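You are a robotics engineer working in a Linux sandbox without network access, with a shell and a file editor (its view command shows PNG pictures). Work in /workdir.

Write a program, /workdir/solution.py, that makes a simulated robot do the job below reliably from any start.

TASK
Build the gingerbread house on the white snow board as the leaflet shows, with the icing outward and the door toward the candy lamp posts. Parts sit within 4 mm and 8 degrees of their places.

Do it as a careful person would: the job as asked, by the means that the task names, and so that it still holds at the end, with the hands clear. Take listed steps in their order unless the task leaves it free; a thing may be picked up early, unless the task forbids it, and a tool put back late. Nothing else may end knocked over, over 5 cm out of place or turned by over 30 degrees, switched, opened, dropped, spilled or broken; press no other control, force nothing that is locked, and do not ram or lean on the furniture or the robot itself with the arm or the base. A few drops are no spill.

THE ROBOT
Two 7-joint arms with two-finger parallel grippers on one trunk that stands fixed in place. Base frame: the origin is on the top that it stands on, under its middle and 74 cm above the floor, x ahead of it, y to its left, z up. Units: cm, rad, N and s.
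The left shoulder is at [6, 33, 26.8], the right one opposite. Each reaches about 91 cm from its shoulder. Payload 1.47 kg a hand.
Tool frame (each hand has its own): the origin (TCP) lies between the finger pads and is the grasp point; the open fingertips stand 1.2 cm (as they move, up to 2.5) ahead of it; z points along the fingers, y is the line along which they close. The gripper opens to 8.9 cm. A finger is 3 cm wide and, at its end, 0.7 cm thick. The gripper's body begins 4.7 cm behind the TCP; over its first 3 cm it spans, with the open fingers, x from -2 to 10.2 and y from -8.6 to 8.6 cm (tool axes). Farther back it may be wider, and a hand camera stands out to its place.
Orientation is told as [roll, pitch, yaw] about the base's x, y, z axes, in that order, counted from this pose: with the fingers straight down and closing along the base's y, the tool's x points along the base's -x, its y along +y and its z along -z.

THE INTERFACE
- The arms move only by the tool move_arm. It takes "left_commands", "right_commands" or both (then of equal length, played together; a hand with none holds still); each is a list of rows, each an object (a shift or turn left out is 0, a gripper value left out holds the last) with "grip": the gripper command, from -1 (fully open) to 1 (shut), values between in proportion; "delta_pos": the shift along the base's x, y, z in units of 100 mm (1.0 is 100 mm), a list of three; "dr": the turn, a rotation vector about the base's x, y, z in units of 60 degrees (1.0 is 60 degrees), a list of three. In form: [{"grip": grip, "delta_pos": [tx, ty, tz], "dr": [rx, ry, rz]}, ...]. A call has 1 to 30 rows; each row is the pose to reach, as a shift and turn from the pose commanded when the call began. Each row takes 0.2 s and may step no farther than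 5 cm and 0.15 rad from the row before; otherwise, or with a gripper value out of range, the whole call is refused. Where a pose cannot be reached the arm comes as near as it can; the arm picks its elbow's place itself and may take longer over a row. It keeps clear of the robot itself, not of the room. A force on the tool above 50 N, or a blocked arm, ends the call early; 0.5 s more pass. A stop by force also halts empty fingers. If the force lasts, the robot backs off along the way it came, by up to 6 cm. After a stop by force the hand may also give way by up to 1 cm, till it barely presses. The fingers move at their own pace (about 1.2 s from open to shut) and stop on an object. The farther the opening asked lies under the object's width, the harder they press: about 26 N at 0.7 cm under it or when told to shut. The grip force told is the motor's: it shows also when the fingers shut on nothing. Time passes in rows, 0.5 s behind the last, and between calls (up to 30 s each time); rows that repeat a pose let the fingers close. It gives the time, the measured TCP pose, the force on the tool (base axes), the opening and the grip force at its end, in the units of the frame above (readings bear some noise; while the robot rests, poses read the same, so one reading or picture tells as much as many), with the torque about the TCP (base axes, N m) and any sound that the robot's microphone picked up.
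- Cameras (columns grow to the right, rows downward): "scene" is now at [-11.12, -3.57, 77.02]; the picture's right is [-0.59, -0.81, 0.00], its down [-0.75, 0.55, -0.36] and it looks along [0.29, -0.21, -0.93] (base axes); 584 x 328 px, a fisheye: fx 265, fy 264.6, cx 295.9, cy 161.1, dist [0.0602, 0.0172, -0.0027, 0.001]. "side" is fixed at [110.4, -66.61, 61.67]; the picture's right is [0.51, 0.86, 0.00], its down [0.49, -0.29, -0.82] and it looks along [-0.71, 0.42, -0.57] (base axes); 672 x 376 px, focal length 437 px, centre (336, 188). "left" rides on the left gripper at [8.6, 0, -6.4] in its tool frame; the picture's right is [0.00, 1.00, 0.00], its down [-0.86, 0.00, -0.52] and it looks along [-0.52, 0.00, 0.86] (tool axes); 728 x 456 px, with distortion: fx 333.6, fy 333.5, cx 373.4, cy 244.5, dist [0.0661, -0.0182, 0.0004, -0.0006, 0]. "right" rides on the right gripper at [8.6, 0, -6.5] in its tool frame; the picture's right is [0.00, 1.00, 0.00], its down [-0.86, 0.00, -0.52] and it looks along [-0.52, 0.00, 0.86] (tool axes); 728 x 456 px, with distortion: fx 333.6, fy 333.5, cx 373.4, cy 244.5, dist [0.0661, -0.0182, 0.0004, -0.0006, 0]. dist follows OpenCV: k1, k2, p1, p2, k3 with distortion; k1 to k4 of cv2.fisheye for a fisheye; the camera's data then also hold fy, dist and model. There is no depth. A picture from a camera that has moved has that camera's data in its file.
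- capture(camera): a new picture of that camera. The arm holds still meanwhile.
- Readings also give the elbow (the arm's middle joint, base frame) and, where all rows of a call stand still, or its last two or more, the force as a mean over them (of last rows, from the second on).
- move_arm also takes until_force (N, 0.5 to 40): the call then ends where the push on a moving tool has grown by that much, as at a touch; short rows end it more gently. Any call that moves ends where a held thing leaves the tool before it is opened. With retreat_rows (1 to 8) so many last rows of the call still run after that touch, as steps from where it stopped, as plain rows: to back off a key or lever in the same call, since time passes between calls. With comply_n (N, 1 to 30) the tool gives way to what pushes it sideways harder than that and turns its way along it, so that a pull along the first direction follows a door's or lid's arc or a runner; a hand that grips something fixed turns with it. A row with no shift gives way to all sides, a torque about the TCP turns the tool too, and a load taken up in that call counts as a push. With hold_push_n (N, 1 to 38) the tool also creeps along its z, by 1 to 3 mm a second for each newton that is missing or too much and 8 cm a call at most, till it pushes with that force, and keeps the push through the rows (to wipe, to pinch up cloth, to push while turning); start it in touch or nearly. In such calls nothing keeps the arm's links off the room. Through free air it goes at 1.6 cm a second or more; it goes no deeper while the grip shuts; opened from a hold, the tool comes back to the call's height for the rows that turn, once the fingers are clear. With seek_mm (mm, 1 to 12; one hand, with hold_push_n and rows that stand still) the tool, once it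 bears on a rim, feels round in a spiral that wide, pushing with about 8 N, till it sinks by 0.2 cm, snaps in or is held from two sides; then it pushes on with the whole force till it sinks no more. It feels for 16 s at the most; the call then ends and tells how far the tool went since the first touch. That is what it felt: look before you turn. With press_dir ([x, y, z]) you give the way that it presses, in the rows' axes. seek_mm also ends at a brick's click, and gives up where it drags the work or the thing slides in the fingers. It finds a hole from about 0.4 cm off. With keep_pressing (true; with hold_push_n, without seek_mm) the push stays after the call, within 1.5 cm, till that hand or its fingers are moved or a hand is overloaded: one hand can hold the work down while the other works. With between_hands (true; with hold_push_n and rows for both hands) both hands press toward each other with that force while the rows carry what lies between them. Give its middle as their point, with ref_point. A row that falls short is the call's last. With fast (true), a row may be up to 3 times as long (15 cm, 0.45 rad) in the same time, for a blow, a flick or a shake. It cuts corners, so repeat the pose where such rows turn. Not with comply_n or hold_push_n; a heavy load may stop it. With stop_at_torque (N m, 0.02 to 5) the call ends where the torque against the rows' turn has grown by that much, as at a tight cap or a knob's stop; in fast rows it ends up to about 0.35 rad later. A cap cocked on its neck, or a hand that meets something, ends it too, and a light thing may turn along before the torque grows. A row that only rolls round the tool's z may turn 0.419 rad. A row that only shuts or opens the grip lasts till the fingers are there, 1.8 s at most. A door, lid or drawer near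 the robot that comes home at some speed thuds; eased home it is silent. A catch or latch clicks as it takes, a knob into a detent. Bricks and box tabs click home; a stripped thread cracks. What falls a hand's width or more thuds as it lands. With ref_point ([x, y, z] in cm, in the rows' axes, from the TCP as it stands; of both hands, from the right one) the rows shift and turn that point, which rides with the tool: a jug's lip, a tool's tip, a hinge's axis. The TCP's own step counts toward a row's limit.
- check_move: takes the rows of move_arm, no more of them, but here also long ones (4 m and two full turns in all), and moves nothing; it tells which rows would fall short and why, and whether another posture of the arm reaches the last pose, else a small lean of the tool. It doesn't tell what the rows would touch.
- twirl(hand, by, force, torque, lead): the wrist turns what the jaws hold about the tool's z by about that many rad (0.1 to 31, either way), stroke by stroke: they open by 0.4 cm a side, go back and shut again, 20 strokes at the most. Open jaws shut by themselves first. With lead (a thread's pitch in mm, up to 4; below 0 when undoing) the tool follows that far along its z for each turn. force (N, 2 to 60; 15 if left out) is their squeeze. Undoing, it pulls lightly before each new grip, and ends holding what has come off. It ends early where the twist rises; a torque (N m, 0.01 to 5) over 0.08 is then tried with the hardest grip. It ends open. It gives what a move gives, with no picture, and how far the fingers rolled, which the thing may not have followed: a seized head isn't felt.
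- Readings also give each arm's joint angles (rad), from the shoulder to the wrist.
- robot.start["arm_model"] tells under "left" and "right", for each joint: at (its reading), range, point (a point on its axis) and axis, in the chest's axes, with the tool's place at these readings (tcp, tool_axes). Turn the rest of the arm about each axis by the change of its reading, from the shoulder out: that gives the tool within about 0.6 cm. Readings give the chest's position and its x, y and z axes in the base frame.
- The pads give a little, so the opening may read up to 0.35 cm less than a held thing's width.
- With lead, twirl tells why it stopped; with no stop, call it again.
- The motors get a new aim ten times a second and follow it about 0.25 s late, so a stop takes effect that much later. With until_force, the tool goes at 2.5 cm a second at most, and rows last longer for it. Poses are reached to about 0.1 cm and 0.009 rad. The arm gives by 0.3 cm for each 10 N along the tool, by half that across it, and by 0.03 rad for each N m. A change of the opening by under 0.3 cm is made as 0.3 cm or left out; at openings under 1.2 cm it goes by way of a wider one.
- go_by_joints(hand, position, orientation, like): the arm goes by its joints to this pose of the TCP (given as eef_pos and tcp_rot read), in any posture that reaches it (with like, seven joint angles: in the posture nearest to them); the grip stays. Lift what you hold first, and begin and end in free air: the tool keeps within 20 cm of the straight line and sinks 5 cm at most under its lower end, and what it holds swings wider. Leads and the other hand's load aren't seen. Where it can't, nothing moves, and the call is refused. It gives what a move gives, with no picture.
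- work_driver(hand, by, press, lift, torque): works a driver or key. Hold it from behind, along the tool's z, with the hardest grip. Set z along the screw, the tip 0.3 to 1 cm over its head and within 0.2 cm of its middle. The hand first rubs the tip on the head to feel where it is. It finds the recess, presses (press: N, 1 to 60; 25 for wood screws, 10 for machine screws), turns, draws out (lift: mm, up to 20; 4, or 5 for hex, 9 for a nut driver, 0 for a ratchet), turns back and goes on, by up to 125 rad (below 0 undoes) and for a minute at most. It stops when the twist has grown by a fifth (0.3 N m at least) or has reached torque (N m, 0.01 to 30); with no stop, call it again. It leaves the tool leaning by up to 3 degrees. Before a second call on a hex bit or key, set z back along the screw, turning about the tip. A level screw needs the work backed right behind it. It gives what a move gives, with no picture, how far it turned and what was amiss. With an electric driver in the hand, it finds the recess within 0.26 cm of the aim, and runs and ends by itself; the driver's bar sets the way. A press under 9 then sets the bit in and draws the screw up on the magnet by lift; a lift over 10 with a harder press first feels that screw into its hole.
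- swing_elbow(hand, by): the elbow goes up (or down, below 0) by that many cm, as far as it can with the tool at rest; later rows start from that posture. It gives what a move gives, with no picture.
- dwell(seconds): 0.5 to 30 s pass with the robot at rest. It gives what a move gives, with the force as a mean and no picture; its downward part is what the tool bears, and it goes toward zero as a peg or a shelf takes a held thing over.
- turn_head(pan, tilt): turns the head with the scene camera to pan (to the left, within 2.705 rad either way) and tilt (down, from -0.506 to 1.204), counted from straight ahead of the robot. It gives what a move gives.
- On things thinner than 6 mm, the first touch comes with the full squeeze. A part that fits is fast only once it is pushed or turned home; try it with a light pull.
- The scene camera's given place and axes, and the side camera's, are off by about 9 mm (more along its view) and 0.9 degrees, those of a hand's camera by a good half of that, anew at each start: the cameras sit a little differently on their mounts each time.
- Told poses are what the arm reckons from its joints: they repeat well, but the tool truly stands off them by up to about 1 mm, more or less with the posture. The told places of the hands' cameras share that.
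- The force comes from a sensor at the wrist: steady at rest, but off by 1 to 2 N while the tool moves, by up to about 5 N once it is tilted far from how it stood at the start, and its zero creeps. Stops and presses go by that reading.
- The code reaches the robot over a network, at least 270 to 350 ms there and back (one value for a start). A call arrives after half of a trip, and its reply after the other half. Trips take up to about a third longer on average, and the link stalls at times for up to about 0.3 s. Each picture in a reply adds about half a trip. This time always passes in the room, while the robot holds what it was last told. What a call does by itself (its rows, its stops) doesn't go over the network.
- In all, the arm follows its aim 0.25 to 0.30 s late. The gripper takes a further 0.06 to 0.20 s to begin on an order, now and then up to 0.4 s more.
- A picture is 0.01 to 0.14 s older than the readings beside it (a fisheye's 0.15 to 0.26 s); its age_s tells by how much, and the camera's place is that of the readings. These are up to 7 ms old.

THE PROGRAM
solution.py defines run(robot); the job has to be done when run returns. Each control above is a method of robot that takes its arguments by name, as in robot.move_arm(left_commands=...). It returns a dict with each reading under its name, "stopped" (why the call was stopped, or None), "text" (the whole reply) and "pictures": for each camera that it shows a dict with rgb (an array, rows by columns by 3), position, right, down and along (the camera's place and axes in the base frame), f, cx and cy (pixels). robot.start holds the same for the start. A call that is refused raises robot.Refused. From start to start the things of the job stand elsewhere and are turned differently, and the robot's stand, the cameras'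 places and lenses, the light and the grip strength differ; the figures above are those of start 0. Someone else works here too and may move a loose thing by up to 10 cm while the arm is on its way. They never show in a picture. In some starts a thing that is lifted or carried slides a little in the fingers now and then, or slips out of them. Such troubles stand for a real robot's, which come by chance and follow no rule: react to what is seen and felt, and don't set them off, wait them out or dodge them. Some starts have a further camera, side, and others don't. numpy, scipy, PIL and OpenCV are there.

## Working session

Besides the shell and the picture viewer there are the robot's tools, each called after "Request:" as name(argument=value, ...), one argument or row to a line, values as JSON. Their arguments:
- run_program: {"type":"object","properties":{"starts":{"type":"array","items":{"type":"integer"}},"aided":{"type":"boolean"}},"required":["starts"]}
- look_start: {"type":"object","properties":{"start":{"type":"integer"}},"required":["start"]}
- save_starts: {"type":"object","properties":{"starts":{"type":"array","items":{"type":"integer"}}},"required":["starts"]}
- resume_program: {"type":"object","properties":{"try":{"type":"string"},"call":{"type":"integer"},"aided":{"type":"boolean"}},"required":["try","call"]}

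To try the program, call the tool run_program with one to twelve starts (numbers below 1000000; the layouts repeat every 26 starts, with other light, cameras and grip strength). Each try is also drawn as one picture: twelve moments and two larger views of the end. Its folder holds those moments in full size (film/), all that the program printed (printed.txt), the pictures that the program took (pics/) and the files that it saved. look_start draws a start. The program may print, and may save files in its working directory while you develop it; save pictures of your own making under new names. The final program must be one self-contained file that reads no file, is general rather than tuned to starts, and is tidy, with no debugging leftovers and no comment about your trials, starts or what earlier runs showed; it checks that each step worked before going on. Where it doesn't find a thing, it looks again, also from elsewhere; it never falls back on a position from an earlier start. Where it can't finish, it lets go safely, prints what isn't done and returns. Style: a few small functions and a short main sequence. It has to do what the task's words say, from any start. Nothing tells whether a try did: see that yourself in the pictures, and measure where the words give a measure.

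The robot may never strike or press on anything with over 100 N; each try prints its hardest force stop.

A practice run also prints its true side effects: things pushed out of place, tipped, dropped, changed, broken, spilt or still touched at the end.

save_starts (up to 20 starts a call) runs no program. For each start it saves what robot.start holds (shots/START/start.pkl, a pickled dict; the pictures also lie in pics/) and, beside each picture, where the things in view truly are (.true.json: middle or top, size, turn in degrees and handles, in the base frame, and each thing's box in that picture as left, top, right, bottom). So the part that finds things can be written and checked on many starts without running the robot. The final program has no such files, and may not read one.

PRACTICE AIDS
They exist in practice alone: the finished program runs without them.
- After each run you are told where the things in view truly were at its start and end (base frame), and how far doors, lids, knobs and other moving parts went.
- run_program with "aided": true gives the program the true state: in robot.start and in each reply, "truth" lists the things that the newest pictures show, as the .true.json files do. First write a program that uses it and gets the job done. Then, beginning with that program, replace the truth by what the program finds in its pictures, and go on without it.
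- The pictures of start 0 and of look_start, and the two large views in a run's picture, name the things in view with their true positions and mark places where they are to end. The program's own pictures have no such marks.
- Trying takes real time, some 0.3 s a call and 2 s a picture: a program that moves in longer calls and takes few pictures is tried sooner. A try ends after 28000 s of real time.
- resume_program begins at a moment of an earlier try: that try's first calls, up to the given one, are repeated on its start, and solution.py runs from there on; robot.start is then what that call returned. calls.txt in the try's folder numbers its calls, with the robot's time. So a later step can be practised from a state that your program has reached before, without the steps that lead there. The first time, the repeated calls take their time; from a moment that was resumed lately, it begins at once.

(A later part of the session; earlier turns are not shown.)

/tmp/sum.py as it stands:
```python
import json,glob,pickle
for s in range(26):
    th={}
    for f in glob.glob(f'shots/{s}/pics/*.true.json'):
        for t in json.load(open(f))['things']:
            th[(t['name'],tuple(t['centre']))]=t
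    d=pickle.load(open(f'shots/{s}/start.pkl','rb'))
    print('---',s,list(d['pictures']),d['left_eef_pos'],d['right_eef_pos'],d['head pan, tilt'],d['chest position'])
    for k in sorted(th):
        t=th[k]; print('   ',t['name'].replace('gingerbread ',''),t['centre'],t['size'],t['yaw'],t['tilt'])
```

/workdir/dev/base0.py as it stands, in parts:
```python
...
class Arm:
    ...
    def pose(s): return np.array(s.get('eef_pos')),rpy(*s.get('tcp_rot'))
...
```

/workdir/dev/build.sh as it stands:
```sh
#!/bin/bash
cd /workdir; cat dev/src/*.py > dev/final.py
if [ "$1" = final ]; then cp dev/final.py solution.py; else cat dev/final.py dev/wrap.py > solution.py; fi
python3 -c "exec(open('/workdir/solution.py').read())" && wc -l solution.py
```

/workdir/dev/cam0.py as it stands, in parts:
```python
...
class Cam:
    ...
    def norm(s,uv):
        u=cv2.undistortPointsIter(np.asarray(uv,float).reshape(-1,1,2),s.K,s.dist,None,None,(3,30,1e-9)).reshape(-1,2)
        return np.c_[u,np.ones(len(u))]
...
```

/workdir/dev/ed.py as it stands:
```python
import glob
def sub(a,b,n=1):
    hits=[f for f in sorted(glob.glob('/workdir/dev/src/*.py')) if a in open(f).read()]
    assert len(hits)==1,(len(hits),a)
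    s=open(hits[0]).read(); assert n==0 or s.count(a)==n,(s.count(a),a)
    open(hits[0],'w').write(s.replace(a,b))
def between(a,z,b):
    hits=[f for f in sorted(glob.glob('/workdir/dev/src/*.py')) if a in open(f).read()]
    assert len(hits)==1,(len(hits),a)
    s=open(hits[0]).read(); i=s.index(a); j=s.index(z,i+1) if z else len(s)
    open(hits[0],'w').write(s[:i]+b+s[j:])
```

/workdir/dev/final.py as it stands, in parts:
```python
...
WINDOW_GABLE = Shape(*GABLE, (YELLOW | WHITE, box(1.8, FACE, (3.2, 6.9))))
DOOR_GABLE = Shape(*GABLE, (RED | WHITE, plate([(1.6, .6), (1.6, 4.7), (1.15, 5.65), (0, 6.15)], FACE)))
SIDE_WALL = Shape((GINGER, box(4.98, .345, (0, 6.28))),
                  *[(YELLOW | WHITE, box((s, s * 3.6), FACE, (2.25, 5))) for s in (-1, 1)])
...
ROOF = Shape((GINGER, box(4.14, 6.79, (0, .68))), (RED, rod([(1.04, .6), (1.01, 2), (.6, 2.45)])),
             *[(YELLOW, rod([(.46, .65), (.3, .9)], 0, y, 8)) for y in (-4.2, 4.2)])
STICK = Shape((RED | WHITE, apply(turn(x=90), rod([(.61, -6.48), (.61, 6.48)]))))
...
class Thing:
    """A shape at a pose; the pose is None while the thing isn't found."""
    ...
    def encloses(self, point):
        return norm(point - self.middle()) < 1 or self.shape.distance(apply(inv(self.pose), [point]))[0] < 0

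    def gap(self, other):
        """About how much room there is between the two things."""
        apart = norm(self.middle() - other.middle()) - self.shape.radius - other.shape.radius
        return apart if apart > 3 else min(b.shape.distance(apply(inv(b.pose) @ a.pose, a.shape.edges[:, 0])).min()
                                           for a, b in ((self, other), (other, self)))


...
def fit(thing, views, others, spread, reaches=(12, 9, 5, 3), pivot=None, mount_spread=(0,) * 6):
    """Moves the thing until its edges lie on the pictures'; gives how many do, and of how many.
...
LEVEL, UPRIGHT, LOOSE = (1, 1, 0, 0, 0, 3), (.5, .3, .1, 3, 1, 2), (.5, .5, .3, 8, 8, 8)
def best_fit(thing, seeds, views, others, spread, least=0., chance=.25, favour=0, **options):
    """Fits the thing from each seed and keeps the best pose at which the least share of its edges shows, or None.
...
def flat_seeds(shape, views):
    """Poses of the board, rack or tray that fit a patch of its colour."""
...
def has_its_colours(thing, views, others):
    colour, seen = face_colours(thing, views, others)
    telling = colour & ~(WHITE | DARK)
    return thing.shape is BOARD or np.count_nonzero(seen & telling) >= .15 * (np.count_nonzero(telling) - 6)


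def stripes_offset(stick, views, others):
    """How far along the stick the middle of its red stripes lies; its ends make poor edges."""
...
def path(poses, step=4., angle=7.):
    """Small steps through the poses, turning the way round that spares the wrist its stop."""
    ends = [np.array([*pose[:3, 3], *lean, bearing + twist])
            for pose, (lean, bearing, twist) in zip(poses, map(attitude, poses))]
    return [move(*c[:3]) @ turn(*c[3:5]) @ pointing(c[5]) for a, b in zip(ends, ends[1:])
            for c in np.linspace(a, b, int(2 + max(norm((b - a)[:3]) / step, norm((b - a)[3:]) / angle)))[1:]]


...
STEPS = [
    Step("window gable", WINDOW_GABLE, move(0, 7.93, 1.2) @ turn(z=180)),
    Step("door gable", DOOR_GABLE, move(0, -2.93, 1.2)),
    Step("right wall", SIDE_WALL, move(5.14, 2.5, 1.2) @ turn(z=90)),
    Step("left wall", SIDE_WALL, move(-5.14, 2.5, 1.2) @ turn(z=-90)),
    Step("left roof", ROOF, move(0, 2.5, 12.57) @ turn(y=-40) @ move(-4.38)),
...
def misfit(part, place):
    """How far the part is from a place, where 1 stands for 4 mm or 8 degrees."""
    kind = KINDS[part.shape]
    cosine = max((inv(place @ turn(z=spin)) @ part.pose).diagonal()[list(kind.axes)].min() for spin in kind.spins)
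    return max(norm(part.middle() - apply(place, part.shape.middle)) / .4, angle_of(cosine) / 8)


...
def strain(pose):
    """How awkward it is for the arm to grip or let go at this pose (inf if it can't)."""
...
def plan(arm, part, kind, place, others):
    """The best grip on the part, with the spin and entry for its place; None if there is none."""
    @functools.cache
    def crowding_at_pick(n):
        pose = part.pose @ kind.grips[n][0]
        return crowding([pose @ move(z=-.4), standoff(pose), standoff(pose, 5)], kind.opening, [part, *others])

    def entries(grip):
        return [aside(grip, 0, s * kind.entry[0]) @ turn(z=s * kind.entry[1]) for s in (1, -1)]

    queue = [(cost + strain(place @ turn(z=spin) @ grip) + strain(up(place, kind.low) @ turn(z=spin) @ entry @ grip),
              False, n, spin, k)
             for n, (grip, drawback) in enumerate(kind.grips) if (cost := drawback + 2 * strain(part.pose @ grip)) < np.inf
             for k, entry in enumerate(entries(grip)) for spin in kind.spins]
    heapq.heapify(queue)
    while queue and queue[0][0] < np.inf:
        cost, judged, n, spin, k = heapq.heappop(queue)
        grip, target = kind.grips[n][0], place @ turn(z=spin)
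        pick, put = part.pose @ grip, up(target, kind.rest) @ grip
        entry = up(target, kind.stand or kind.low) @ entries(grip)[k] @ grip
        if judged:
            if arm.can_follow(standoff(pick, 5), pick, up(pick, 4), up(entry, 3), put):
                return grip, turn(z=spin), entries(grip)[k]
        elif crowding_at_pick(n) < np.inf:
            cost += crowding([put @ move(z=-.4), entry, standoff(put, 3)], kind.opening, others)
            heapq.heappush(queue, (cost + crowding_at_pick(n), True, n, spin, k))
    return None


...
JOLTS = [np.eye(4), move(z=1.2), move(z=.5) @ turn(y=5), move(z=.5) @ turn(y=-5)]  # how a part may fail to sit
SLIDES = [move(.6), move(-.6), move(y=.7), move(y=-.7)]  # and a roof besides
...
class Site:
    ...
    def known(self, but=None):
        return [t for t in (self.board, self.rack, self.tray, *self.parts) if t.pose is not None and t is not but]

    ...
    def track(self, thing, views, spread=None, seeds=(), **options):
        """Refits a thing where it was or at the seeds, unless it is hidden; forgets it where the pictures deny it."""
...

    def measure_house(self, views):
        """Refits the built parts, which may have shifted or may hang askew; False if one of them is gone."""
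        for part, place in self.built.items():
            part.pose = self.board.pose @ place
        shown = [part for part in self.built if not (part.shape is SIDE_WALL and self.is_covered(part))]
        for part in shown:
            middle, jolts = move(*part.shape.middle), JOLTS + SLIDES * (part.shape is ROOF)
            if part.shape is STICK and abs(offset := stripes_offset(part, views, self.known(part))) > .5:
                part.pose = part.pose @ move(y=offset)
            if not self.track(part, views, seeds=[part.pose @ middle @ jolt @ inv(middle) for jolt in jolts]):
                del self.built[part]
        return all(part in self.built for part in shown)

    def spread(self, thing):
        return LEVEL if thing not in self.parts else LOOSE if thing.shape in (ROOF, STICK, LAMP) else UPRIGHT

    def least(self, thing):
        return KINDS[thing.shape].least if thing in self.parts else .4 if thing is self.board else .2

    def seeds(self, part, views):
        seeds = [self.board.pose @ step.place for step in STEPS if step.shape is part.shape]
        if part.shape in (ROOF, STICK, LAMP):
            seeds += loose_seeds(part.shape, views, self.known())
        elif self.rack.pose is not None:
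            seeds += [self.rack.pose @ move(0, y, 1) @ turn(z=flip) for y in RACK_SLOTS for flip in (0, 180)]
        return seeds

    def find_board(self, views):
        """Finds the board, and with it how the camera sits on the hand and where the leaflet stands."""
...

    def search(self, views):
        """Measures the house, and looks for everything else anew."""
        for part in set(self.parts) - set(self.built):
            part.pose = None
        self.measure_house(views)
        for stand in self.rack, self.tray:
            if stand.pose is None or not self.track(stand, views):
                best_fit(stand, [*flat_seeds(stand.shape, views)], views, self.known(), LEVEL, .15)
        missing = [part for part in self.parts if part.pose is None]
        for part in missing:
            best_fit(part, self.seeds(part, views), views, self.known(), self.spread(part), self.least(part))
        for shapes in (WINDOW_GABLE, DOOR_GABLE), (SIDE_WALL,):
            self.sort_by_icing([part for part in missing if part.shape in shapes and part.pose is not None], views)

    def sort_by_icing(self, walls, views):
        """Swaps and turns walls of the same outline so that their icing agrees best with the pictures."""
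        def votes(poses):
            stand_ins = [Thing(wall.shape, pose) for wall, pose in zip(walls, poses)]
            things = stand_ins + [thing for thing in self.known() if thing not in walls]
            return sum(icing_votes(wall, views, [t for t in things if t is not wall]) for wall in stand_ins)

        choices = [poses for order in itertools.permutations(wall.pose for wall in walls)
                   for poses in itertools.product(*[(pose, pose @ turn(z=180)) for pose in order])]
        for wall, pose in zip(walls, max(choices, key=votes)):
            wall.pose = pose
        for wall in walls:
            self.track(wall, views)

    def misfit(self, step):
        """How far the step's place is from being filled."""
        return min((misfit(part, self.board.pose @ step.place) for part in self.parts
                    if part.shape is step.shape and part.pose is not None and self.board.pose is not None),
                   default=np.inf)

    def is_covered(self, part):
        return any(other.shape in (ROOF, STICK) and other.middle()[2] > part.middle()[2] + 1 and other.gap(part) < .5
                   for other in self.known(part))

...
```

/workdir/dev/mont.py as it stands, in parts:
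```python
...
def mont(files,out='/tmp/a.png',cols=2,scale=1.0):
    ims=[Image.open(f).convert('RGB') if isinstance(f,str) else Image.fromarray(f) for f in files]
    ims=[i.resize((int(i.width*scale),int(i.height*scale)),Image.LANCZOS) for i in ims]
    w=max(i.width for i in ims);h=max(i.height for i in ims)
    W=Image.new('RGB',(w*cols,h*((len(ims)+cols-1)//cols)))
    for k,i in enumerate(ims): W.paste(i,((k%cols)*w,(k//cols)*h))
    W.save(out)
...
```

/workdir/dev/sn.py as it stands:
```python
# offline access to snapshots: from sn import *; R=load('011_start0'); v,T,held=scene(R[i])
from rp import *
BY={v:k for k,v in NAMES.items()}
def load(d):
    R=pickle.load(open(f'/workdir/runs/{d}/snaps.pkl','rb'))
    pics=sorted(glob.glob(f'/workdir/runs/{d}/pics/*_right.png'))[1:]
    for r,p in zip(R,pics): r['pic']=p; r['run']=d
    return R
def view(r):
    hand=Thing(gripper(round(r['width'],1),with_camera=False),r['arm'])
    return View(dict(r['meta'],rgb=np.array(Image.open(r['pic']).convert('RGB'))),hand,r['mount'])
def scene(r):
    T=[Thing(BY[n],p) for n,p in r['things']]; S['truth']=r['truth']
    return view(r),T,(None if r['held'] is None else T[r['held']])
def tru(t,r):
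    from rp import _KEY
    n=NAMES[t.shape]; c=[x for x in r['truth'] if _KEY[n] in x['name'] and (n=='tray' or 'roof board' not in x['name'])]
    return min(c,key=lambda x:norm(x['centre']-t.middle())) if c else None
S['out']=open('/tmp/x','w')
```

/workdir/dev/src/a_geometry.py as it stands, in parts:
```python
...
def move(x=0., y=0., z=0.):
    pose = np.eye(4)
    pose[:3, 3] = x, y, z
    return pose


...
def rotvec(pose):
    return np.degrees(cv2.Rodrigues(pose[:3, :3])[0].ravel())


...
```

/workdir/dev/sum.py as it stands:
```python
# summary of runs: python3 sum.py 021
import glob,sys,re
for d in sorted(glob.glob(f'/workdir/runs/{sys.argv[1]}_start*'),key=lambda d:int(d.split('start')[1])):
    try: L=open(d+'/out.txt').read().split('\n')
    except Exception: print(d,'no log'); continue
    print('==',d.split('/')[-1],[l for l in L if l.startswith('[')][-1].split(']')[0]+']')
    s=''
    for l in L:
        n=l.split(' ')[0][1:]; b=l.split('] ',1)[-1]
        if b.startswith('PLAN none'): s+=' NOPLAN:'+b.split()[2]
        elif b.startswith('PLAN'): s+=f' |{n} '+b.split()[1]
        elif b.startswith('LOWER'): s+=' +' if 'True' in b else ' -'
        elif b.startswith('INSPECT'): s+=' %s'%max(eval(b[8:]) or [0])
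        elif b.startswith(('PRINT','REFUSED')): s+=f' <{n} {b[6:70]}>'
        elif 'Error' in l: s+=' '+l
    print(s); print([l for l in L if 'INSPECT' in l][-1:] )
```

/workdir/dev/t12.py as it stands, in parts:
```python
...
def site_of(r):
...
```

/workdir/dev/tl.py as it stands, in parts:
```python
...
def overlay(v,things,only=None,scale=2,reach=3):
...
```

Request:
run_program(
  starts=[438,439,446,462,470,476],
  aided=true,
)

```text
start 438: the program ran to its end; ended at 1086 s after 456 calls; force stops 0; side effects: none; picture: runs/027_start438/film.png
truly, at the start (base frame, cm): white snow board middle [46.9, -17.3, 1.2], turned -2.0 degrees; gingerbread window gable middle [24.6, -7.0, 6.5], turned 0.0 degrees; gingerbread door gable middle [24.6, -12.6, 6.5], turned 0.0 degrees; gingerbread side wall middle [24.6, -18.2, 4.2], turned 0.0 degrees; gingerbread side wall middle [24.6, -23.8, 4.2], turned 0.0 degrees; gingerbread roof middle [72.5, -8.6, 2.3], turned 90.0 degrees; gingerbread roof middle [72.5, -20.2, 2.3], turned 90.0 degrees; peppermint ridge stick middle [72.5, -29.2, 2.3], turned 90.0 degrees; candy lamp post middle [13.7, -18.1, 2.8], turned -96.0 degrees; candy lamp post middle [29.8, -27.3, 3.8], turned -36.0 degrees; iced fir cookie middle [24.6, -29.4, 4.4], turned 0.0 degrees; gingerbread leaflet middle [50.7, 12.1, 13.3], turned -3.0 degrees; gingerbread rack middle [24.6, -18.2, 1.2], turned 0.0 degrees; roof board middle [72.5, -18.0, 1.1], turned 0.0 degrees
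truly, at the end (base frame, cm): white snow board middle [46.9, -17.3, 1.2], turned -2.0 degrees; gingerbread window gable middle [47.2, -9.3, 6.7], turned 178.0 degrees; gingerbread door gable middle [46.9, -20.3, 6.7], turned -2.0 degrees; gingerbread side wall middle [52.1, -15.0, 4.4], turned 88.0 degrees; gingerbread side wall middle [41.9, -14.5, 4.4], turned -91.0 degrees; gingerbread roof middle [51.2, -14.9, 10.7], turned -2.0 degrees; gingerbread roof middle [42.9, -14.6, 10.7], turned 178.0 degrees; peppermint ridge stick middle [47.0, -14.8, 13.1], turned 178.0 degrees; candy lamp post middle [43.9, -25.0, 4.0], turned 106.0 degrees; candy lamp post middle [49.5, -25.2, 4.0], turned 109.0 degrees; iced fir cookie middle [54.7, -24.8, 4.6], turned -2.0 degrees; gingerbread rack middle [24.6, -18.2, 1.2], turned 0.0 degrees; roof board middle [72.5, -18.0, 1.1], turned 0.0 degrees; gingerbread leaflet middle [50.7, 12.1, 13.3], turned -3.0 degrees
left roof: test drop
ridge stick: test drop
right lamp post: test drop
The house is built.

start 439: the program ran to its end; ended at 1362 s after 504 calls; force stops 0; side effects: none; picture: runs/027_start439/film.png
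truly, at the start (base frame, cm): white snow board middle [47.8, -19.2, 1.2], turned -16.0 degrees; gingerbread window gable middle [23.5, -6.8, 6.5], turned 0.0 degrees; gingerbread door gable middle [23.5, -12.4, 6.5], turned 0.0 degrees; gingerbread side wall middle [23.5, -18.0, 4.2], turned 0.0 degrees; gingerbread side wall middle [23.5, -23.6, 4.2], turned 0.0 degrees; gingerbread roof middle [75.8, -9.9, 2.3], turned 85.0 degrees; gingerbread roof middle [74.8, -21.5, 2.3], turned 85.0 degrees; peppermint ridge stick middle [73.9, -30.4, 2.3], turned 85.0 degrees; candy lamp post middle [11.0, -24.2, 2.8], turned -53.0 degrees; candy lamp post middle [29.3, -26.8, 3.8], turned -14.0 degrees; iced fir cookie middle [23.5, -29.2, 4.4], turned 0.0 degrees; gingerbread leaflet middle [46.9, 10.6, 13.3], turned 1.0 degrees; gingerbread rack middle [23.5, -18.0, 1.2], turned 0.0 degrees
truly, at the end (base frame, cm): white snow board middle [47.8, -19.1, 1.2], turned -16.0 degrees; gingerbread window gable middle [50.0, -11.5, 6.7], turned 164.0 degrees; gingerbread door gable middle [46.9, -22.0, 6.7], turned -16.0 degrees; gingerbread side wall middle [53.4, -18.2, 4.4], turned 74.0 degrees; gingerbread side wall middle [43.4, -15.5, 4.4], turned -106.0 degrees; gingerbread roof middle [75.8, -9.9, 2.3], turned 85.0 degrees; gingerbread roof middle [44.5, -15.5, 10.7], turned 164.0 degrees; peppermint ridge stick middle [73.9, -30.4, 2.3], turned 85.0 degrees; candy lamp post middle [11.0, -24.2, 2.8], turned -53.0 degrees; candy lamp post middle [29.3, -26.8, 3.8], turned -14.0 degrees; iced fir cookie middle [23.5, -29.2, 4.4], turned 0.0 degrees; gingerbread rack middle [23.5, -18.0, 1.2], turned 0.0 degrees; gingerbread leaflet middle [46.9, 10.6, 13.3],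 turned 1.0 degrees; roof board middle [75.0, -19.3, 1.1], turned -5.0 degrees
left roof: test drop
left wall: no part for it is within reach
left wall: no part for it is within reach
left wall: no part for it is within reach
left wall: no part for it is within reach
left wall: no part for it is within reach
left wall: no part for it is within reach
left wall: no part for it is within reach
Not done: left wall, right roof, ridge stick, right lamp post, left lamp post, fir

start 446: the program ran to its end; ended at 1411 s after 555 calls; force stops 0; side effects: none; picture: runs/027_start446/film.png
truly, at the start (base frame, cm): white snow board middle [49.1, -23.0, 1.2], turned 3.0 degrees; gingerbread window gable middle [23.5, -6.8, 6.5], turned 0.0 degrees; gingerbread door gable middle [23.5, -12.4, 6.5], turned 0.0 degrees; gingerbread side wall middle [23.5, -18.0, 4.2], turned 0.0 degrees; gingerbread side wall middle [23.5, -23.6, 4.2], turned 0.0 degrees; gingerbread roof middle [72.5, -8.6, 2.3], turned 90.0 degrees; gingerbread roof middle [72.5, -20.2, 2.3], turned 90.0 degrees; peppermint ridge stick middle [72.5, -29.2, 2.3], turned 90.0 degrees; candy lamp post middle [12.7, -12.9, 2.8], turned 167.0 degrees; candy lamp post middle [34.0, -18.8, 2.8], turned -48.0 degrees; iced fir cookie middle [23.5, -29.2, 4.4], turned 0.0 degrees; gingerbread leaflet middle [39.7, 10.1, 13.3], turned 0.0 degrees; gingerbread rack middle [23.5, -18.0, 1.2], turned 0.0 degrees; roof board middle [72.5, -18.0, 1.1], turned 0.0 degrees
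truly, at the end (base frame, cm): white snow board middle [48.9, -22.9, 1.2], turned 2.0 degrees; gingerbread window gable middle [48.6, -15.0, 6.7], turned -178.0 degrees; gingerbread door gable middle [49.0, -25.9, 6.7], turned 2.0 degrees; gingerbread side wall middle [54.0, -20.2, 4.4], turned 92.0 degrees; gingerbread side wall middle [43.7, -20.6, 4.4], turned -88.0 degrees; gingerbread roof middle [52.9, -20.4, 10.7], turned 2.0 degrees; gingerbread roof middle [44.7, -20.7, 10.7], turned -178.0 degrees; peppermint ridge stick middle [61.7, -25.7, 0.6], turned -174.0 degrees; candy lamp post middle [12.7, -12.9, 2.8], turned 167.0 degrees; candy lamp post middle [34.0, -18.8, 2.8], turned -48.0 degrees; iced fir cookie middle [23.5, -29.2, 4.4], turned 0.0 degrees; gingerbread rack middle [23.5, -18.0, 1.2], turned 0.0 degrees; gingerbread leaflet middle [39.7, 10.1, 13.3], turned 0.0 degrees; roof board middle [72.5, -18.0, 1.1], turned 0.0 degrees
right roof: test drop
ridge stick: test drop
ridge stick: no part for it is within reach
ridge stick: no part for it is within reach
ridge stick: no part for it is within reach
ridge stick: no part for it is within reach
ridge stick: no part for it is within reach
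ridge stick: no part for it is within reach
ridge stick: no part for it is within reach
Not done: ridge stick, right lamp post, left lamp post, fir

start 462: the program ran to its end; ended at 1387 s after 508 calls; force stops 0; side effects: none; picture: runs/027_start462/film.png
truly, at the start (base frame, cm): white snow board middle [49.4, -20.7, 1.2], turned 3.0 degrees; gingerbread window gable middle [23.5, -6.8, 6.5], turned 0.0 degrees; gingerbread door gable middle [23.5, -12.4, 6.5], turned 0.0 degrees; gingerbread side wall middle [23.5, -18.0, 4.2], turned 0.0 degrees; gingerbread side wall middle [23.5, -23.6, 4.2], turned 0.0 degrees; gingerbread roof middle [74.7, -8.9, 2.3], turned 91.0 degrees; gingerbread roof middle [75.0, -20.5, 2.3], turned 91.0 degrees; peppermint ridge stick middle [75.2, -29.5, 2.3], turned 91.0 degrees; candy lamp post middle [15.7, -17.9, 3.8], turned -73.0 degrees; candy lamp post middle [33.4, -21.4, 2.8], turned 175.0 degrees; iced fir cookie middle [23.5, -29.2, 4.4], turned 0.0 degrees; gingerbread leaflet middle [45.0, 10.1, 13.3], turned 5.0 degrees; gingerbread rack middle [23.5, -18.0, 1.2], turned 0.0 degrees; roof board middle [74.9, -18.3, 1.1], turned 1.0 degrees
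truly, at the end (base frame, cm): white snow board middle [49.3, -20.6, 1.2], turned 2.0 degrees; gingerbread window gable middle [49.1, -12.7, 6.7], turned -178.0 degrees; gingerbread door gable middle [49.4, -23.6, 6.7], turned 3.0 degrees; gingerbread side wall middle [54.4, -18.0, 4.4], turned 92.0 degrees; gingerbread side wall middle [44.1, -18.3, 4.4], turned -88.0 degrees; gingerbread roof middle [74.7, -8.9, 2.3], turned 91.0 degrees; gingerbread roof middle [45.1, -18.4, 10.7], turned -178.0 degrees; peppermint ridge stick middle [75.2, -29.5, 2.3], turned 91.0 degrees; candy lamp post middle [15.7, -17.9, 3.8], turned -73.0 degrees; candy lamp post middle [33.4, -21.4, 2.8], turned 175.0 degrees; iced fir cookie middle [23.5, -29.2, 4.4], turned 0.0 degrees; gingerbread rack middle [23.5, -18.0, 1.2], turned 0.0 degrees; gingerbread leaflet middle [45.0, 10.1, 13.3], turned 5.0 degrees; roof board middle [74.9, -18.3, 1.1], turned 1.0 degrees
left roof: test drop
left wall: no part for it is within reach
left wall: no part for it is within reach
left wall: no part for it is within reach
left wall: no part for it is within reach
left wall: no part for it is within reach
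left wall: no part for it is within reach
left wall: no part for it is within reach
Not done: left wall, right roof, ridge stick, right lamp post, left lamp post, fir

start 470: the program ran to its end; ended at 1369 s after 530 calls; force stops 0; side effects: none; picture: runs/027_start470/film.png
truly, at the start (base frame, cm): white snow board middle [48.5, -18.7, 1.2], turned -16.0 degrees; gingerbread window gable middle [24.4, -9.3, 6.5], turned -2.0 degrees; gingerbread door gable middle [24.2, -14.9, 6.5], turned -2.0 degrees; gingerbread side wall middle [24.1, -20.5, 4.2], turned -2.0 degrees; gingerbread side wall middle [23.9, -26.1, 4.2], turned -2.0 degrees; gingerbread roof middle [73.7, -9.5, 2.3], turned 89.0 degrees; gingerbread roof middle [73.5, -21.1, 2.3], turned 89.0 degrees; peppermint ridge stick middle [73.2, -30.1, 2.3], turned 89.0 degrees; candy lamp post middle [12.8, -20.9, 2.8], turned 74.0 degrees; candy lamp post middle [29.8, -29.4, 3.8], turned -179.0 degrees; iced fir cookie middle [23.7, -31.7, 4.4], turned -2.0 degrees; gingerbread leaflet middle [44.9, 9.8, 13.3], turned 1.0 degrees; gingerbread rack middle [24.1, -20.5, 1.2], turned -2.0 degrees
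truly, at the end (base frame, cm): white snow board middle [48.5, -18.7, 1.2], turned -16.0 degrees; gingerbread window gable middle [50.8, -11.0, 6.7], turned 164.0 degrees; gingerbread door gable middle [47.7, -21.6, 6.7], turned -16.0 degrees; gingerbread side wall middle [54.2, -17.7, 4.4], turned 74.0 degrees; gingerbread side wall middle [44.3, -15.0, 4.4], turned -106.0 degrees; gingerbread roof middle [53.2, -17.7, 10.7], turned -16.0 degrees; gingerbread roof middle [45.3, -15.1, 10.7], turned 164.0 degrees; peppermint ridge stick middle [73.2, -30.1, 2.3], turned 89.0 degrees; candy lamp post middle [12.8, -20.9, 2.8], turned 74.0 degrees; candy lamp post middle [29.8, -29.4, 3.8], turned -179.0 degrees; iced fir cookie middle [23.7, -31.7, 4.4], turned -2.0 degrees; gingerbread rack middle [24.1, -20.5, 1.2], turned -2.0 degrees; gingerbread leaflet middle [44.9, 9.8, 13.3], turned 1.0 degrees; roof board middle [73.5, -18.9, 1.1], turned -1.0 degrees
right roof: test drop
right wall: no part for it is within reach
right wall: no part for it is within reach
right wall: no part for it is within reach
right wall: no part for it is within reach
right wall: no part for it is within reach
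right wall: no part for it is within reach
right wall: no part for it is within reach
Not done: right wall, ridge stick, right lamp post, left lamp post, fir

start 476: the program ran to its end; ended at 1377 s after 503 calls; force stops 0; side effects: none; picture: runs/027_start476/film.png
truly, at the start (base frame, cm): white snow board middle [47.9, -19.1, 1.2], turned -13.0 degrees; gingerbread window gable middle [23.5, -6.8, 6.5], turned 0.0 degrees; gingerbread door gable middle [23.5, -12.4, 6.5], turned 0.0 degrees; gingerbread side wall middle [23.5, -18.0, 4.2], turned 0.0 degrees; gingerbread side wall middle [23.5, -23.6, 4.2], turned 0.0 degrees; gingerbread roof middle [75.0, -10.0, 2.3], turned 91.0 degrees; gingerbread roof middle [75.2, -21.6, 2.3], turned 91.0 degrees; peppermint ridge stick middle [75.4, -30.6, 2.3], turned 91.0 degrees; candy lamp post middle [17.6, -31.3, 3.8], turned -10.0 degrees; candy lamp post middle [29.5, -26.3, 3.8], turned -106.0 degrees; iced fir cookie middle [23.5, -29.2, 4.4], turned 0.0 degrees; gingerbread leaflet middle [47.6, 12.2, 13.3], turned 1.0 degrees; roof board middle [75.2, -19.4, 1.1], turned 1.0 degrees; gingerbread rack middle [23.5, -18.0, 1.2], turned 0.0 degrees
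truly, at the end (base frame, cm): white snow board middle [47.9, -19.1, 1.2], turned -13.0 degrees; gingerbread window gable middle [49.8, -11.3, 6.7], turned 167.0 degrees; gingerbread door gable middle [47.2, -22.0, 6.7], turned -13.0 degrees; gingerbread side wall middle [53.5, -17.9, 4.4], turned 77.0 degrees; gingerbread side wall middle [43.4, -15.5, 4.4], turned -103.0 degrees; gingerbread roof middle [44.8, -14.4, 10.7], turned 166.0 degrees; gingerbread roof middle [75.2, -21.6, 2.3], turned 91.0 degrees; peppermint ridge stick middle [75.4, -30.6, 2.3], turned 91.0 degrees; candy lamp post middle [17.6, -31.3, 3.8], turned -10.0 degrees; candy lamp post middle [29.5, -26.3, 3.8], turned -106.0 degrees; iced fir cookie middle [23.5, -29.2, 4.4], turned 0.0 degrees; gingerbread rack middle [23.5, -18.0, 1.2], turned 0.0 degrees; gingerbread leaflet middle [47.6, 12.2, 13.3], turned 1.0 degrees; roof board middle [75.2, -19.4, 1.1], turned 1.0 degrees
left roof: test drop
left wall: no part for it is within reach
left wall: no part for it is within reach
left wall: no part for it is within reach
left wall: no part for it is within reach
left wall: no part for it is within reach
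left wall: no part for it is within reach
left wall: no part for it is within reach
Not done: left wall, left roof, right roof, ridge stick, right lamp post, left lamp post, fir
```

```bash
cd /workdir/dev; python3 sum.py 027 | sed 's/\(NOPLAN:lamp \)\+/NOPLAN /g; s/for it is within reach//g' | cut -c1-900
```

```text
== 027_start438 [456 1086s]
 |23 window + 0.15 |60 door + 0.22 |93 side + 0.22 |125 side + 0.26 |156 roof <164 TESTDROP roof (61 -18 26)> <166 left roof: test drop> |186 roof + 0.26 |213 roof + 0.22 |242 stick <250 TESTDROP stick (63 -24 21)> <252 ridge stick: test drop> |273 stick + 0.71 |300 lamp <309 TESTDROP lamp (45 -26 19)> <311 right lamp post: test drop> |331 fallen |367 lamp + 0.78 |397 lamp + 0.5 |429 fir + 0.67 <456 The house is built.>
['[455 1084s] INSPECT [0.34, 0.2, 0.0, 0.0, 0.3, 0.29, 0.67, 0.25, 0.22, 0.22]']
== 027_start439 [504 1361s]
 |23 window + 0.27 |60 door + 0.3 |93 side + 0.28 |125 side + 0.43 |156 roof <165 TESTDROP roof (43 -15 19)> <167 left roof: test drop> <215 left wall: no part > <263 left wall: no part > <311 left wall: no part > <359 left wall: no part > <407 left wall: no part > <455 left wall: no part > <503 left wall: no part > <504 Not done: left wall, right roof, ridge stick, right lamp post, l>
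['[154 356s] INSPECT [0.24, 0.13, 0.26, 0.43]']
== 027_start446 [555 1411s]
 |23 window + 0.13 |61 door + 0.15 |94 side + 0.2 |126 side + 0.34 |157 roof + 0.23 |185 roof <194 TESTDROP roof (65 -13 20)> <196 right roof: test drop> |217 roof + 0.38 |245 stick <253 TESTDROP stick (54 -22 21)> <255 ridge stick: test drop> NOPLAN:stick <275 ridge stick: no part > NOPLAN:stick <309 ridge stick: no part > NOPLAN:stick <358 ridge stick: no part > NOPLAN:stick <407 ridge stick: no part > NOPLAN:stick <456 ridge stick: no part > NOPLAN:stick <505 ridge stick: no part > NOPLAN:stick <554 ridge stick: no part > <555 Not done: ridge stick, right lamp post, left lamp post, fir>
['[243 570s] INSPECT [0.15, 0.18, 0.0, 0.0, 0.38, 0.38]']
== 027_start462 [508 1387s]
 |23 window + 0.16 |61 door + 0.16 |95 side + 0.18 |127 side + 0.24 |159 roof <168 TESTDROP roof (43 -18 26)> <170 left roof: test drop> <219 left wall: no part > <267 left wall: no part > <315 left wall: no part > <363 left wall: no part > <411 left wall: no part > <459 left wall: no part > <507 left wall: no part > <508 Not done: left wall, right roof, ridge stick, right lamp post, l>
['[157 365s] INSPECT [0.17, 0.16, 0.08, 0.24]']
== 027_start470 [530 1369s]
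 |23 window + 0.26 |57 door + 0.29 |90 side + 0.31 |122 side + 0.32 |154 roof + 0.28 |181 roof <191 TESTDROP roof (55 -18 18)> <193 right roof: test drop> <241 right wall: no part > <289 right wall: no part > <337 right wall: no part > <385 right wall: no part > <433 right wall: no part > <481 right wall: no part > <529 right wall: no part > <530 Not done: right wall, ridge stick, right lamp post, left lamp po>
['[179 410s] INSPECT [0.28, 0.16, 0.18, 0.0, 0.26]']
== 027_start476 [503 1376s]
 |23 window + 0.21 |59 door + 0.21 |92 side + 0.18 |123 side + 0.17 |154 roof <163 TESTDROP roof (45 -15 24)> <165 left roof: test drop> <214 left wall: no part > <262 left wall: no part > <310 left wall: no part > <358 left wall: no part > <406 left wall: no part > <454 left wall: no part > <502 left wall: no part > <503 Not done: left wall, left roof, right roof, ridge stick, right l>
['[152 359s] INSPECT [0.13, 0.17, 0.07, 0.13]']
```

```bash
cd /workdir/dev; cat > slides.py <<'E'
import glob,re,sys,numpy as np
for d in sorted(glob.glob('/workdir/runs/'+sys.argv[1]+'_start*')):
    out=[]; cur=None
    for l in open(d+'/out.txt'):
        b=l.split('] ',1)[-1].strip()
        if b.startswith('PLAN') and 'none' not in b: cur=b.split()[1]; first=True; g0=None
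        elif b.startswith('load') and first:
            first=False; m=re.search(r'ERR\(([^)]*)\)',b); g0=np.array(re.search(r'grip \(([^)]*)\)',b).group(1).split(),float) if cur!='roof' else None
            if m:
                e=np.array(m.group(1).split(),float)
                if .3<np.linalg.norm(e)<4: out.append(f'{cur}{e.tolist()}'.replace(' ',''))
        elif b.startswith('gauged') and g0 is not None:
            g=np.array(re.search(r'\(([^)]*)\)',b).group(1).split(),float)
            if g[2]-g0[2]>.25: out.append(f'{cur}:g{g[2]-g0[2]:.1f}')
            g0=None
        elif 'left the tool' in b and 'PRINT' in b: out.append(cur+' DROP')
    if out: print(d[-12:],*out)
E
python3 slides.py '02[2367]' | cut -c1-230
```

```text
022_start260 window[0.1,-0.1,0.5] window:g0.5 lamp[-0.1,-0.2,-0.2]
022_start262 side[0.1,0.1,0.4] side:g0.4
022_start263 lamp[-0.0,-0.3,0.1]
023_start286 roof[-0.4,0.2,0.4]
026_start401 side[-0.0,0.1,0.3]
026_start430 stick[0.1,-0.1,0.4]
026_start433 roof DROP
026_start434 door[0.3,-0.1,0.0] stick[0.1,0.2,0.2]
026_start435 roof DROP
026_start436 side[-0.0,-0.1,0.5] side:g0.3 stick[-0.0,1.0,0.0] stick[0.0,0.9,0.1] stick[-0.1,1.8,-0.0] stick[-0.1,2.7,0.0] stick[-0.1,3.4,0.1]
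027_start446 window[0.1,-0.1,0.6] window:g0.6 side[0.1,-0.1,0.8] side:g0.6
027_start470 window[-0.2,-0.1,0.3] window:g0.3
027_start476 door[-0.0,-0.0,0.5] door:g0.5 side[0.0,-0.0,0.5] side:g0.3
```

```bash
cd /workdir/dev; python3 - <<'E'
from ed import *
between('    def measure_house(self, views):','    def spread(self, thing):','''    def measure_house(self, views):
        """Refits the built parts, which may have shifted or may hang askew; False if one of them is gone."""
        for part, place in self.built.items():
            part.pose = self.board.pose @ place
        for part in [part for part in self.built if not (part.shape is SIDE_WALL and self.is_covered(part))]:
            if part.shape is STICK and abs(offset := stripes_offset(part, views, self.known(part))) > .5:
                part.pose = part.pose @ move(y=offset)
            middle, jolts = move(*part.shape.middle), JOLTS + SLIDES * (part.shape is ROOF)
            self.track(part, views, seeds=[part.pose @ middle @ jolt @ inv(middle) for jolt in jolts])
        return all(part.pose is not None for part in self.built)

''')
between('    def search(self, views):','    def sort_by_icing(','''    def search(self, views):
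        """Looks for everything but the house anew, and measures the house."""
        for part in self.parts:
            part.pose = self.board.pose @ self.built[part] if part in self.built else None
        for stand in self.rack, self.tray:
            if stand.pose is None or not self.track(stand, views):
                best_fit(stand, [*flat_seeds(stand.shape, views)], views, self.known(), LEVEL, .15)
        self.find_missing(views)
        if not self.measure_house(views):
            self.find_missing(views)

    def find_missing(self, views):
        """Finds the missing parts; one that sits about at its place counts as built."""
        found = [part for part in self.parts if part.pose is None and best_fit(
            part, self.seeds(part, views), views, self.known(), self.spread(part), self.least(part))]
        for shapes in (WINDOW_GABLE, DOOR_GABLE), (SIDE_WALL,):
            self.sort_by_icing([part for part in found if part.shape in shapes], views)
        for part in found:
            self.built.pop(part, None)
            if part.pose is not None and self.nearest_step(part):
                self.built[part] = inv(self.board.pose) @ part.pose

''')
between('    def is_covered(self, part):',None,'''    def nearest_step(self, part):
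        """The step at whose place the part sits, well or badly; None if it lies elsewhere."""
        misfits = {misfit(part, self.board.pose @ step.place): step for step in STEPS if step.shape is part.shape}
        return misfits[min(misfits)] if min(misfits) < 4 else None

    def is_covered(self, part):
        return any(other.shape in (ROOF, STICK) and other.middle()[2] > part.middle()[2] + 1 and other.gap(part) < 1.5
                   for other in self.known(part))

    def spare_parts(self, step):
        """The parts that may go to the step's place, the nearest first."""
        parts = [part for part in self.parts if part.shape is step.shape and part.pose is not None
                 and (self.nearest_step(part) or step) is step and not self.is_covered(part)]
        return sorted(parts, key=lambda part: norm(part.middle() - (self.board.pose @ step.place)[:3, 3]))


''')
sub('''             for n, (grip, drawback) in enumerate(kind.grips) if (cost := drawback + 2 * strain(part.pose @ grip)) < np.inf
''','''             for n, (grip, drawback) in enumerate(kind.grips)
             if (cost := drawback + 2 * strain(part.pose @ grip)) < np.inf
''')
E
awk 'length>120{print FILENAME": "FNR": "length}' src/*.py; ./build.sh; cat > /tmp/a1.py <<'E'
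import sys; sys.path.insert(0,'/workdir/dev')
from t12 import *
for d,n in (('027_start439',167),('027_start462',170),('027_start470',193),('027_start476',165)):
    R=load(d); i=[k for k,r in enumerate(R) if r['n']>n][0]; s=site_of(R[i]); V=[view(r) for r in R[i:i+7]]
    S['truth']=[t for r in R[i:i+7] for t in r['truth']]
    s.find_board(V); s.search(V); print(d,[round(float(s.misfit(x)),2) for x in STEPS[:6]],len(s.built),[err(p) for p in s.parts if p.shape is ROOF])
E
python3 /tmp/a1.py
```

```text
1198 solution.py
027_start439 [0.17, 0.2, 0.17, 0.0, 0.27, 20.52] 5 ['at(44.5 -15.6 10.7) tilt 40 ERR(-0.0 -0.1 -0.0) ttilt 40', 'at(75.8 -9.9 2.1) tilt 0 ERR(-0.0 -0.0 -0.2) ttilt 0']
027_start462 [0.2, 0.24, 0.13, 0.0, 0.2, 20.65] 5 ['at(45.1 -18.4 10.7) tilt 40 ERR(0.0 -0.0 0.0) ttilt 40', 'at(74.8 -8.9 2.2) tilt 1 ERR(0.1 -0.0 -0.1) ttilt 0']
027_start470 [0.19, 0.19, 0.0, 0.0, 0.12, 0.54] 6 ['at(45.3 -15.2 10.7) tilt 40 ERR(-0.0 -0.1 -0.0) ttilt 40', 'at(53.1 -17.7 10.7) tilt 41 ERR(-0.1 -0.0 -0.0) ttilt 40']
027_start476 [0.32, 0.13, 0.18, 25.98, 81.11, 61.38] 4 ['at(75.2 -21.5 2.2) tilt 0 ERR(0.0 0.1 -0.1) ttilt 0', 'None']
```

```bash
cd /workdir/dev; cat > /tmp/a1.py <<'E'
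import sys; sys.path.insert(0,'/workdir/dev')
from t12 import *
d,n='027_start476',165
R=load(d); i=[k for k,r in enumerate(R) if r['n']>n][0]; s=site_of(R[i]); V=[view(r) for r in R[i:i+7]]
S['truth']=[t for r in R[i:i+7] for t in r['truth']]
print([t for t in S['truth'] if t['name']=='gingerbread roof' and t['centre'][2]>5][:1])
s.find_board(V); s.search(V)
for p,pl in s.built.items(): p.pose=s.board.pose@pl
r=[p for p in s.parts if p.shape is ROOF and p.pose is None][0]
for q in s.seeds(r,V):
    t=Thing(ROOF,q); a=t.middle(); h=fit(t,V,s.known(),LOOSE); print(a.round(1),rotvec(q).round(),h,err(t),has_its_colours(t,V,s.known()),[NAMES[o.shape] for o in s.known() if o.encloses(t.middle())])
mont([overlay(V[k],s.known(),[s.board],1) for k in (1,4,5,0)],'/tmp/a.png',2)
E
python3 /tmp/a1.py
```

```text
[{'name': 'gingerbread roof', 'centre': [44.8, -14.4, 10.7], 'size': [8.3, 13.6, 2.5], 'yaw': 166.0, 'tilt': 40, 'foot_top_z': [7.0, 14.3]}]
[ 44.4 -15.7  10.7] [ -5. -40. -13.] (197, 775) at(44.6 -15.0 10.7) tilt 40 ERR(-0.2 -0.6 -0.0) ttilt 40 True []
[ 52.5 -17.6  10.7] [  5.  40. -13.] (91, 661) at(52.3 -17.4 11.0) tilt 36 ERR(7.5 -3.0 0.3) ttilt 40 True []
[ 44.7 -14.4  10.6] [-17.  15. 170.] (182, 688) at(44.9 -14.4 10.7) tilt 25 ERR(0.1 0.0 -0.0) ttilt 40 True []
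[ 44.7 -14.3  10.6] [  0.   0. 168.] (116, 676) at(44.9 -14.4 10.6) tilt 9 ERR(0.1 0.0 -0.1) ttilt 40 True []
[37.8  6.3  6.6] [ 0.  0. 96.] (8, 242) at(37.8 6.3 6.6) tilt 1 ERR(-7.0 20.7 -4.1) ttilt 40 True []
[37.8  6.   6.7] [  -3.  -60. -164.] (38, 219) at(37.9 6.3 6.6) tilt 37 ERR(-6.9 20.7 -4.1) ttilt 40 True []
[37.8  4.9  7.2] [ -14.  -52. -142.] (29, 229) at(37.7 5.0 6.9) tilt 40 ERR(-7.1 19.4 -3.8) ttilt 40 True []
[37.8  5.2  7.1] [ 0.  0. 48.] (4, 237) at(37.8 5.3 7.1) tilt 3 ERR(-7.0 19.7 -3.6) ttilt 40 False []
[33.3 12.   1.4] [ 0.  0. 36.] (5, 206) at(33.3 12.2 1.5) tilt 3 ERR(-11.5 26.6 -9.2) ttilt 40 True []
[35.5 10.3  1.4] [  0.   0. 156.] (26, 352) at(36.0 10.2 1.2) tilt 3 ERR(-8.8 24.6 -9.5) ttilt 40 False []
[37.   8.6  1.4] [  0.   0. 108.] (14, 379) at(36.6 8.3 1.3) tilt 2 ERR(-8.2 22.7 -9.4) ttilt 40 False []
[39.7 12.5  1.4] [  0.   0. 108.] (15, 296) at(39.8 12.8 1.5) tilt 4 ERR(-5.0 27.2 -9.2) ttilt 40 False []
[38.2 14.8  1.4] [ 0.  0. 12.] (13, 313) at(38.5 14.9 1.4) tilt 4 ERR(-6.3 29.3 -9.3) ttilt 40 True []
[59.1  8.6  1.4] [ 0.  0. 12.] (9, 259) at(59.1 8.6 1.4) tilt 1 ERR(14.3 23.0 -9.3) ttilt 40 False []
[56.   8.7  1.4] [ 0.  0. 12.] (1, 253) at(56.0 8.7 1.4) tilt 1 ERR(11.2 23.1 -9.3) ttilt 40 False []
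[32.3 11.2  1.4] [  0.   0. 108.] (10, 255) at(32.4 11.3 1.5) tilt 5 ERR(-12.4 25.7 -9.2) ttilt 40 True []
```

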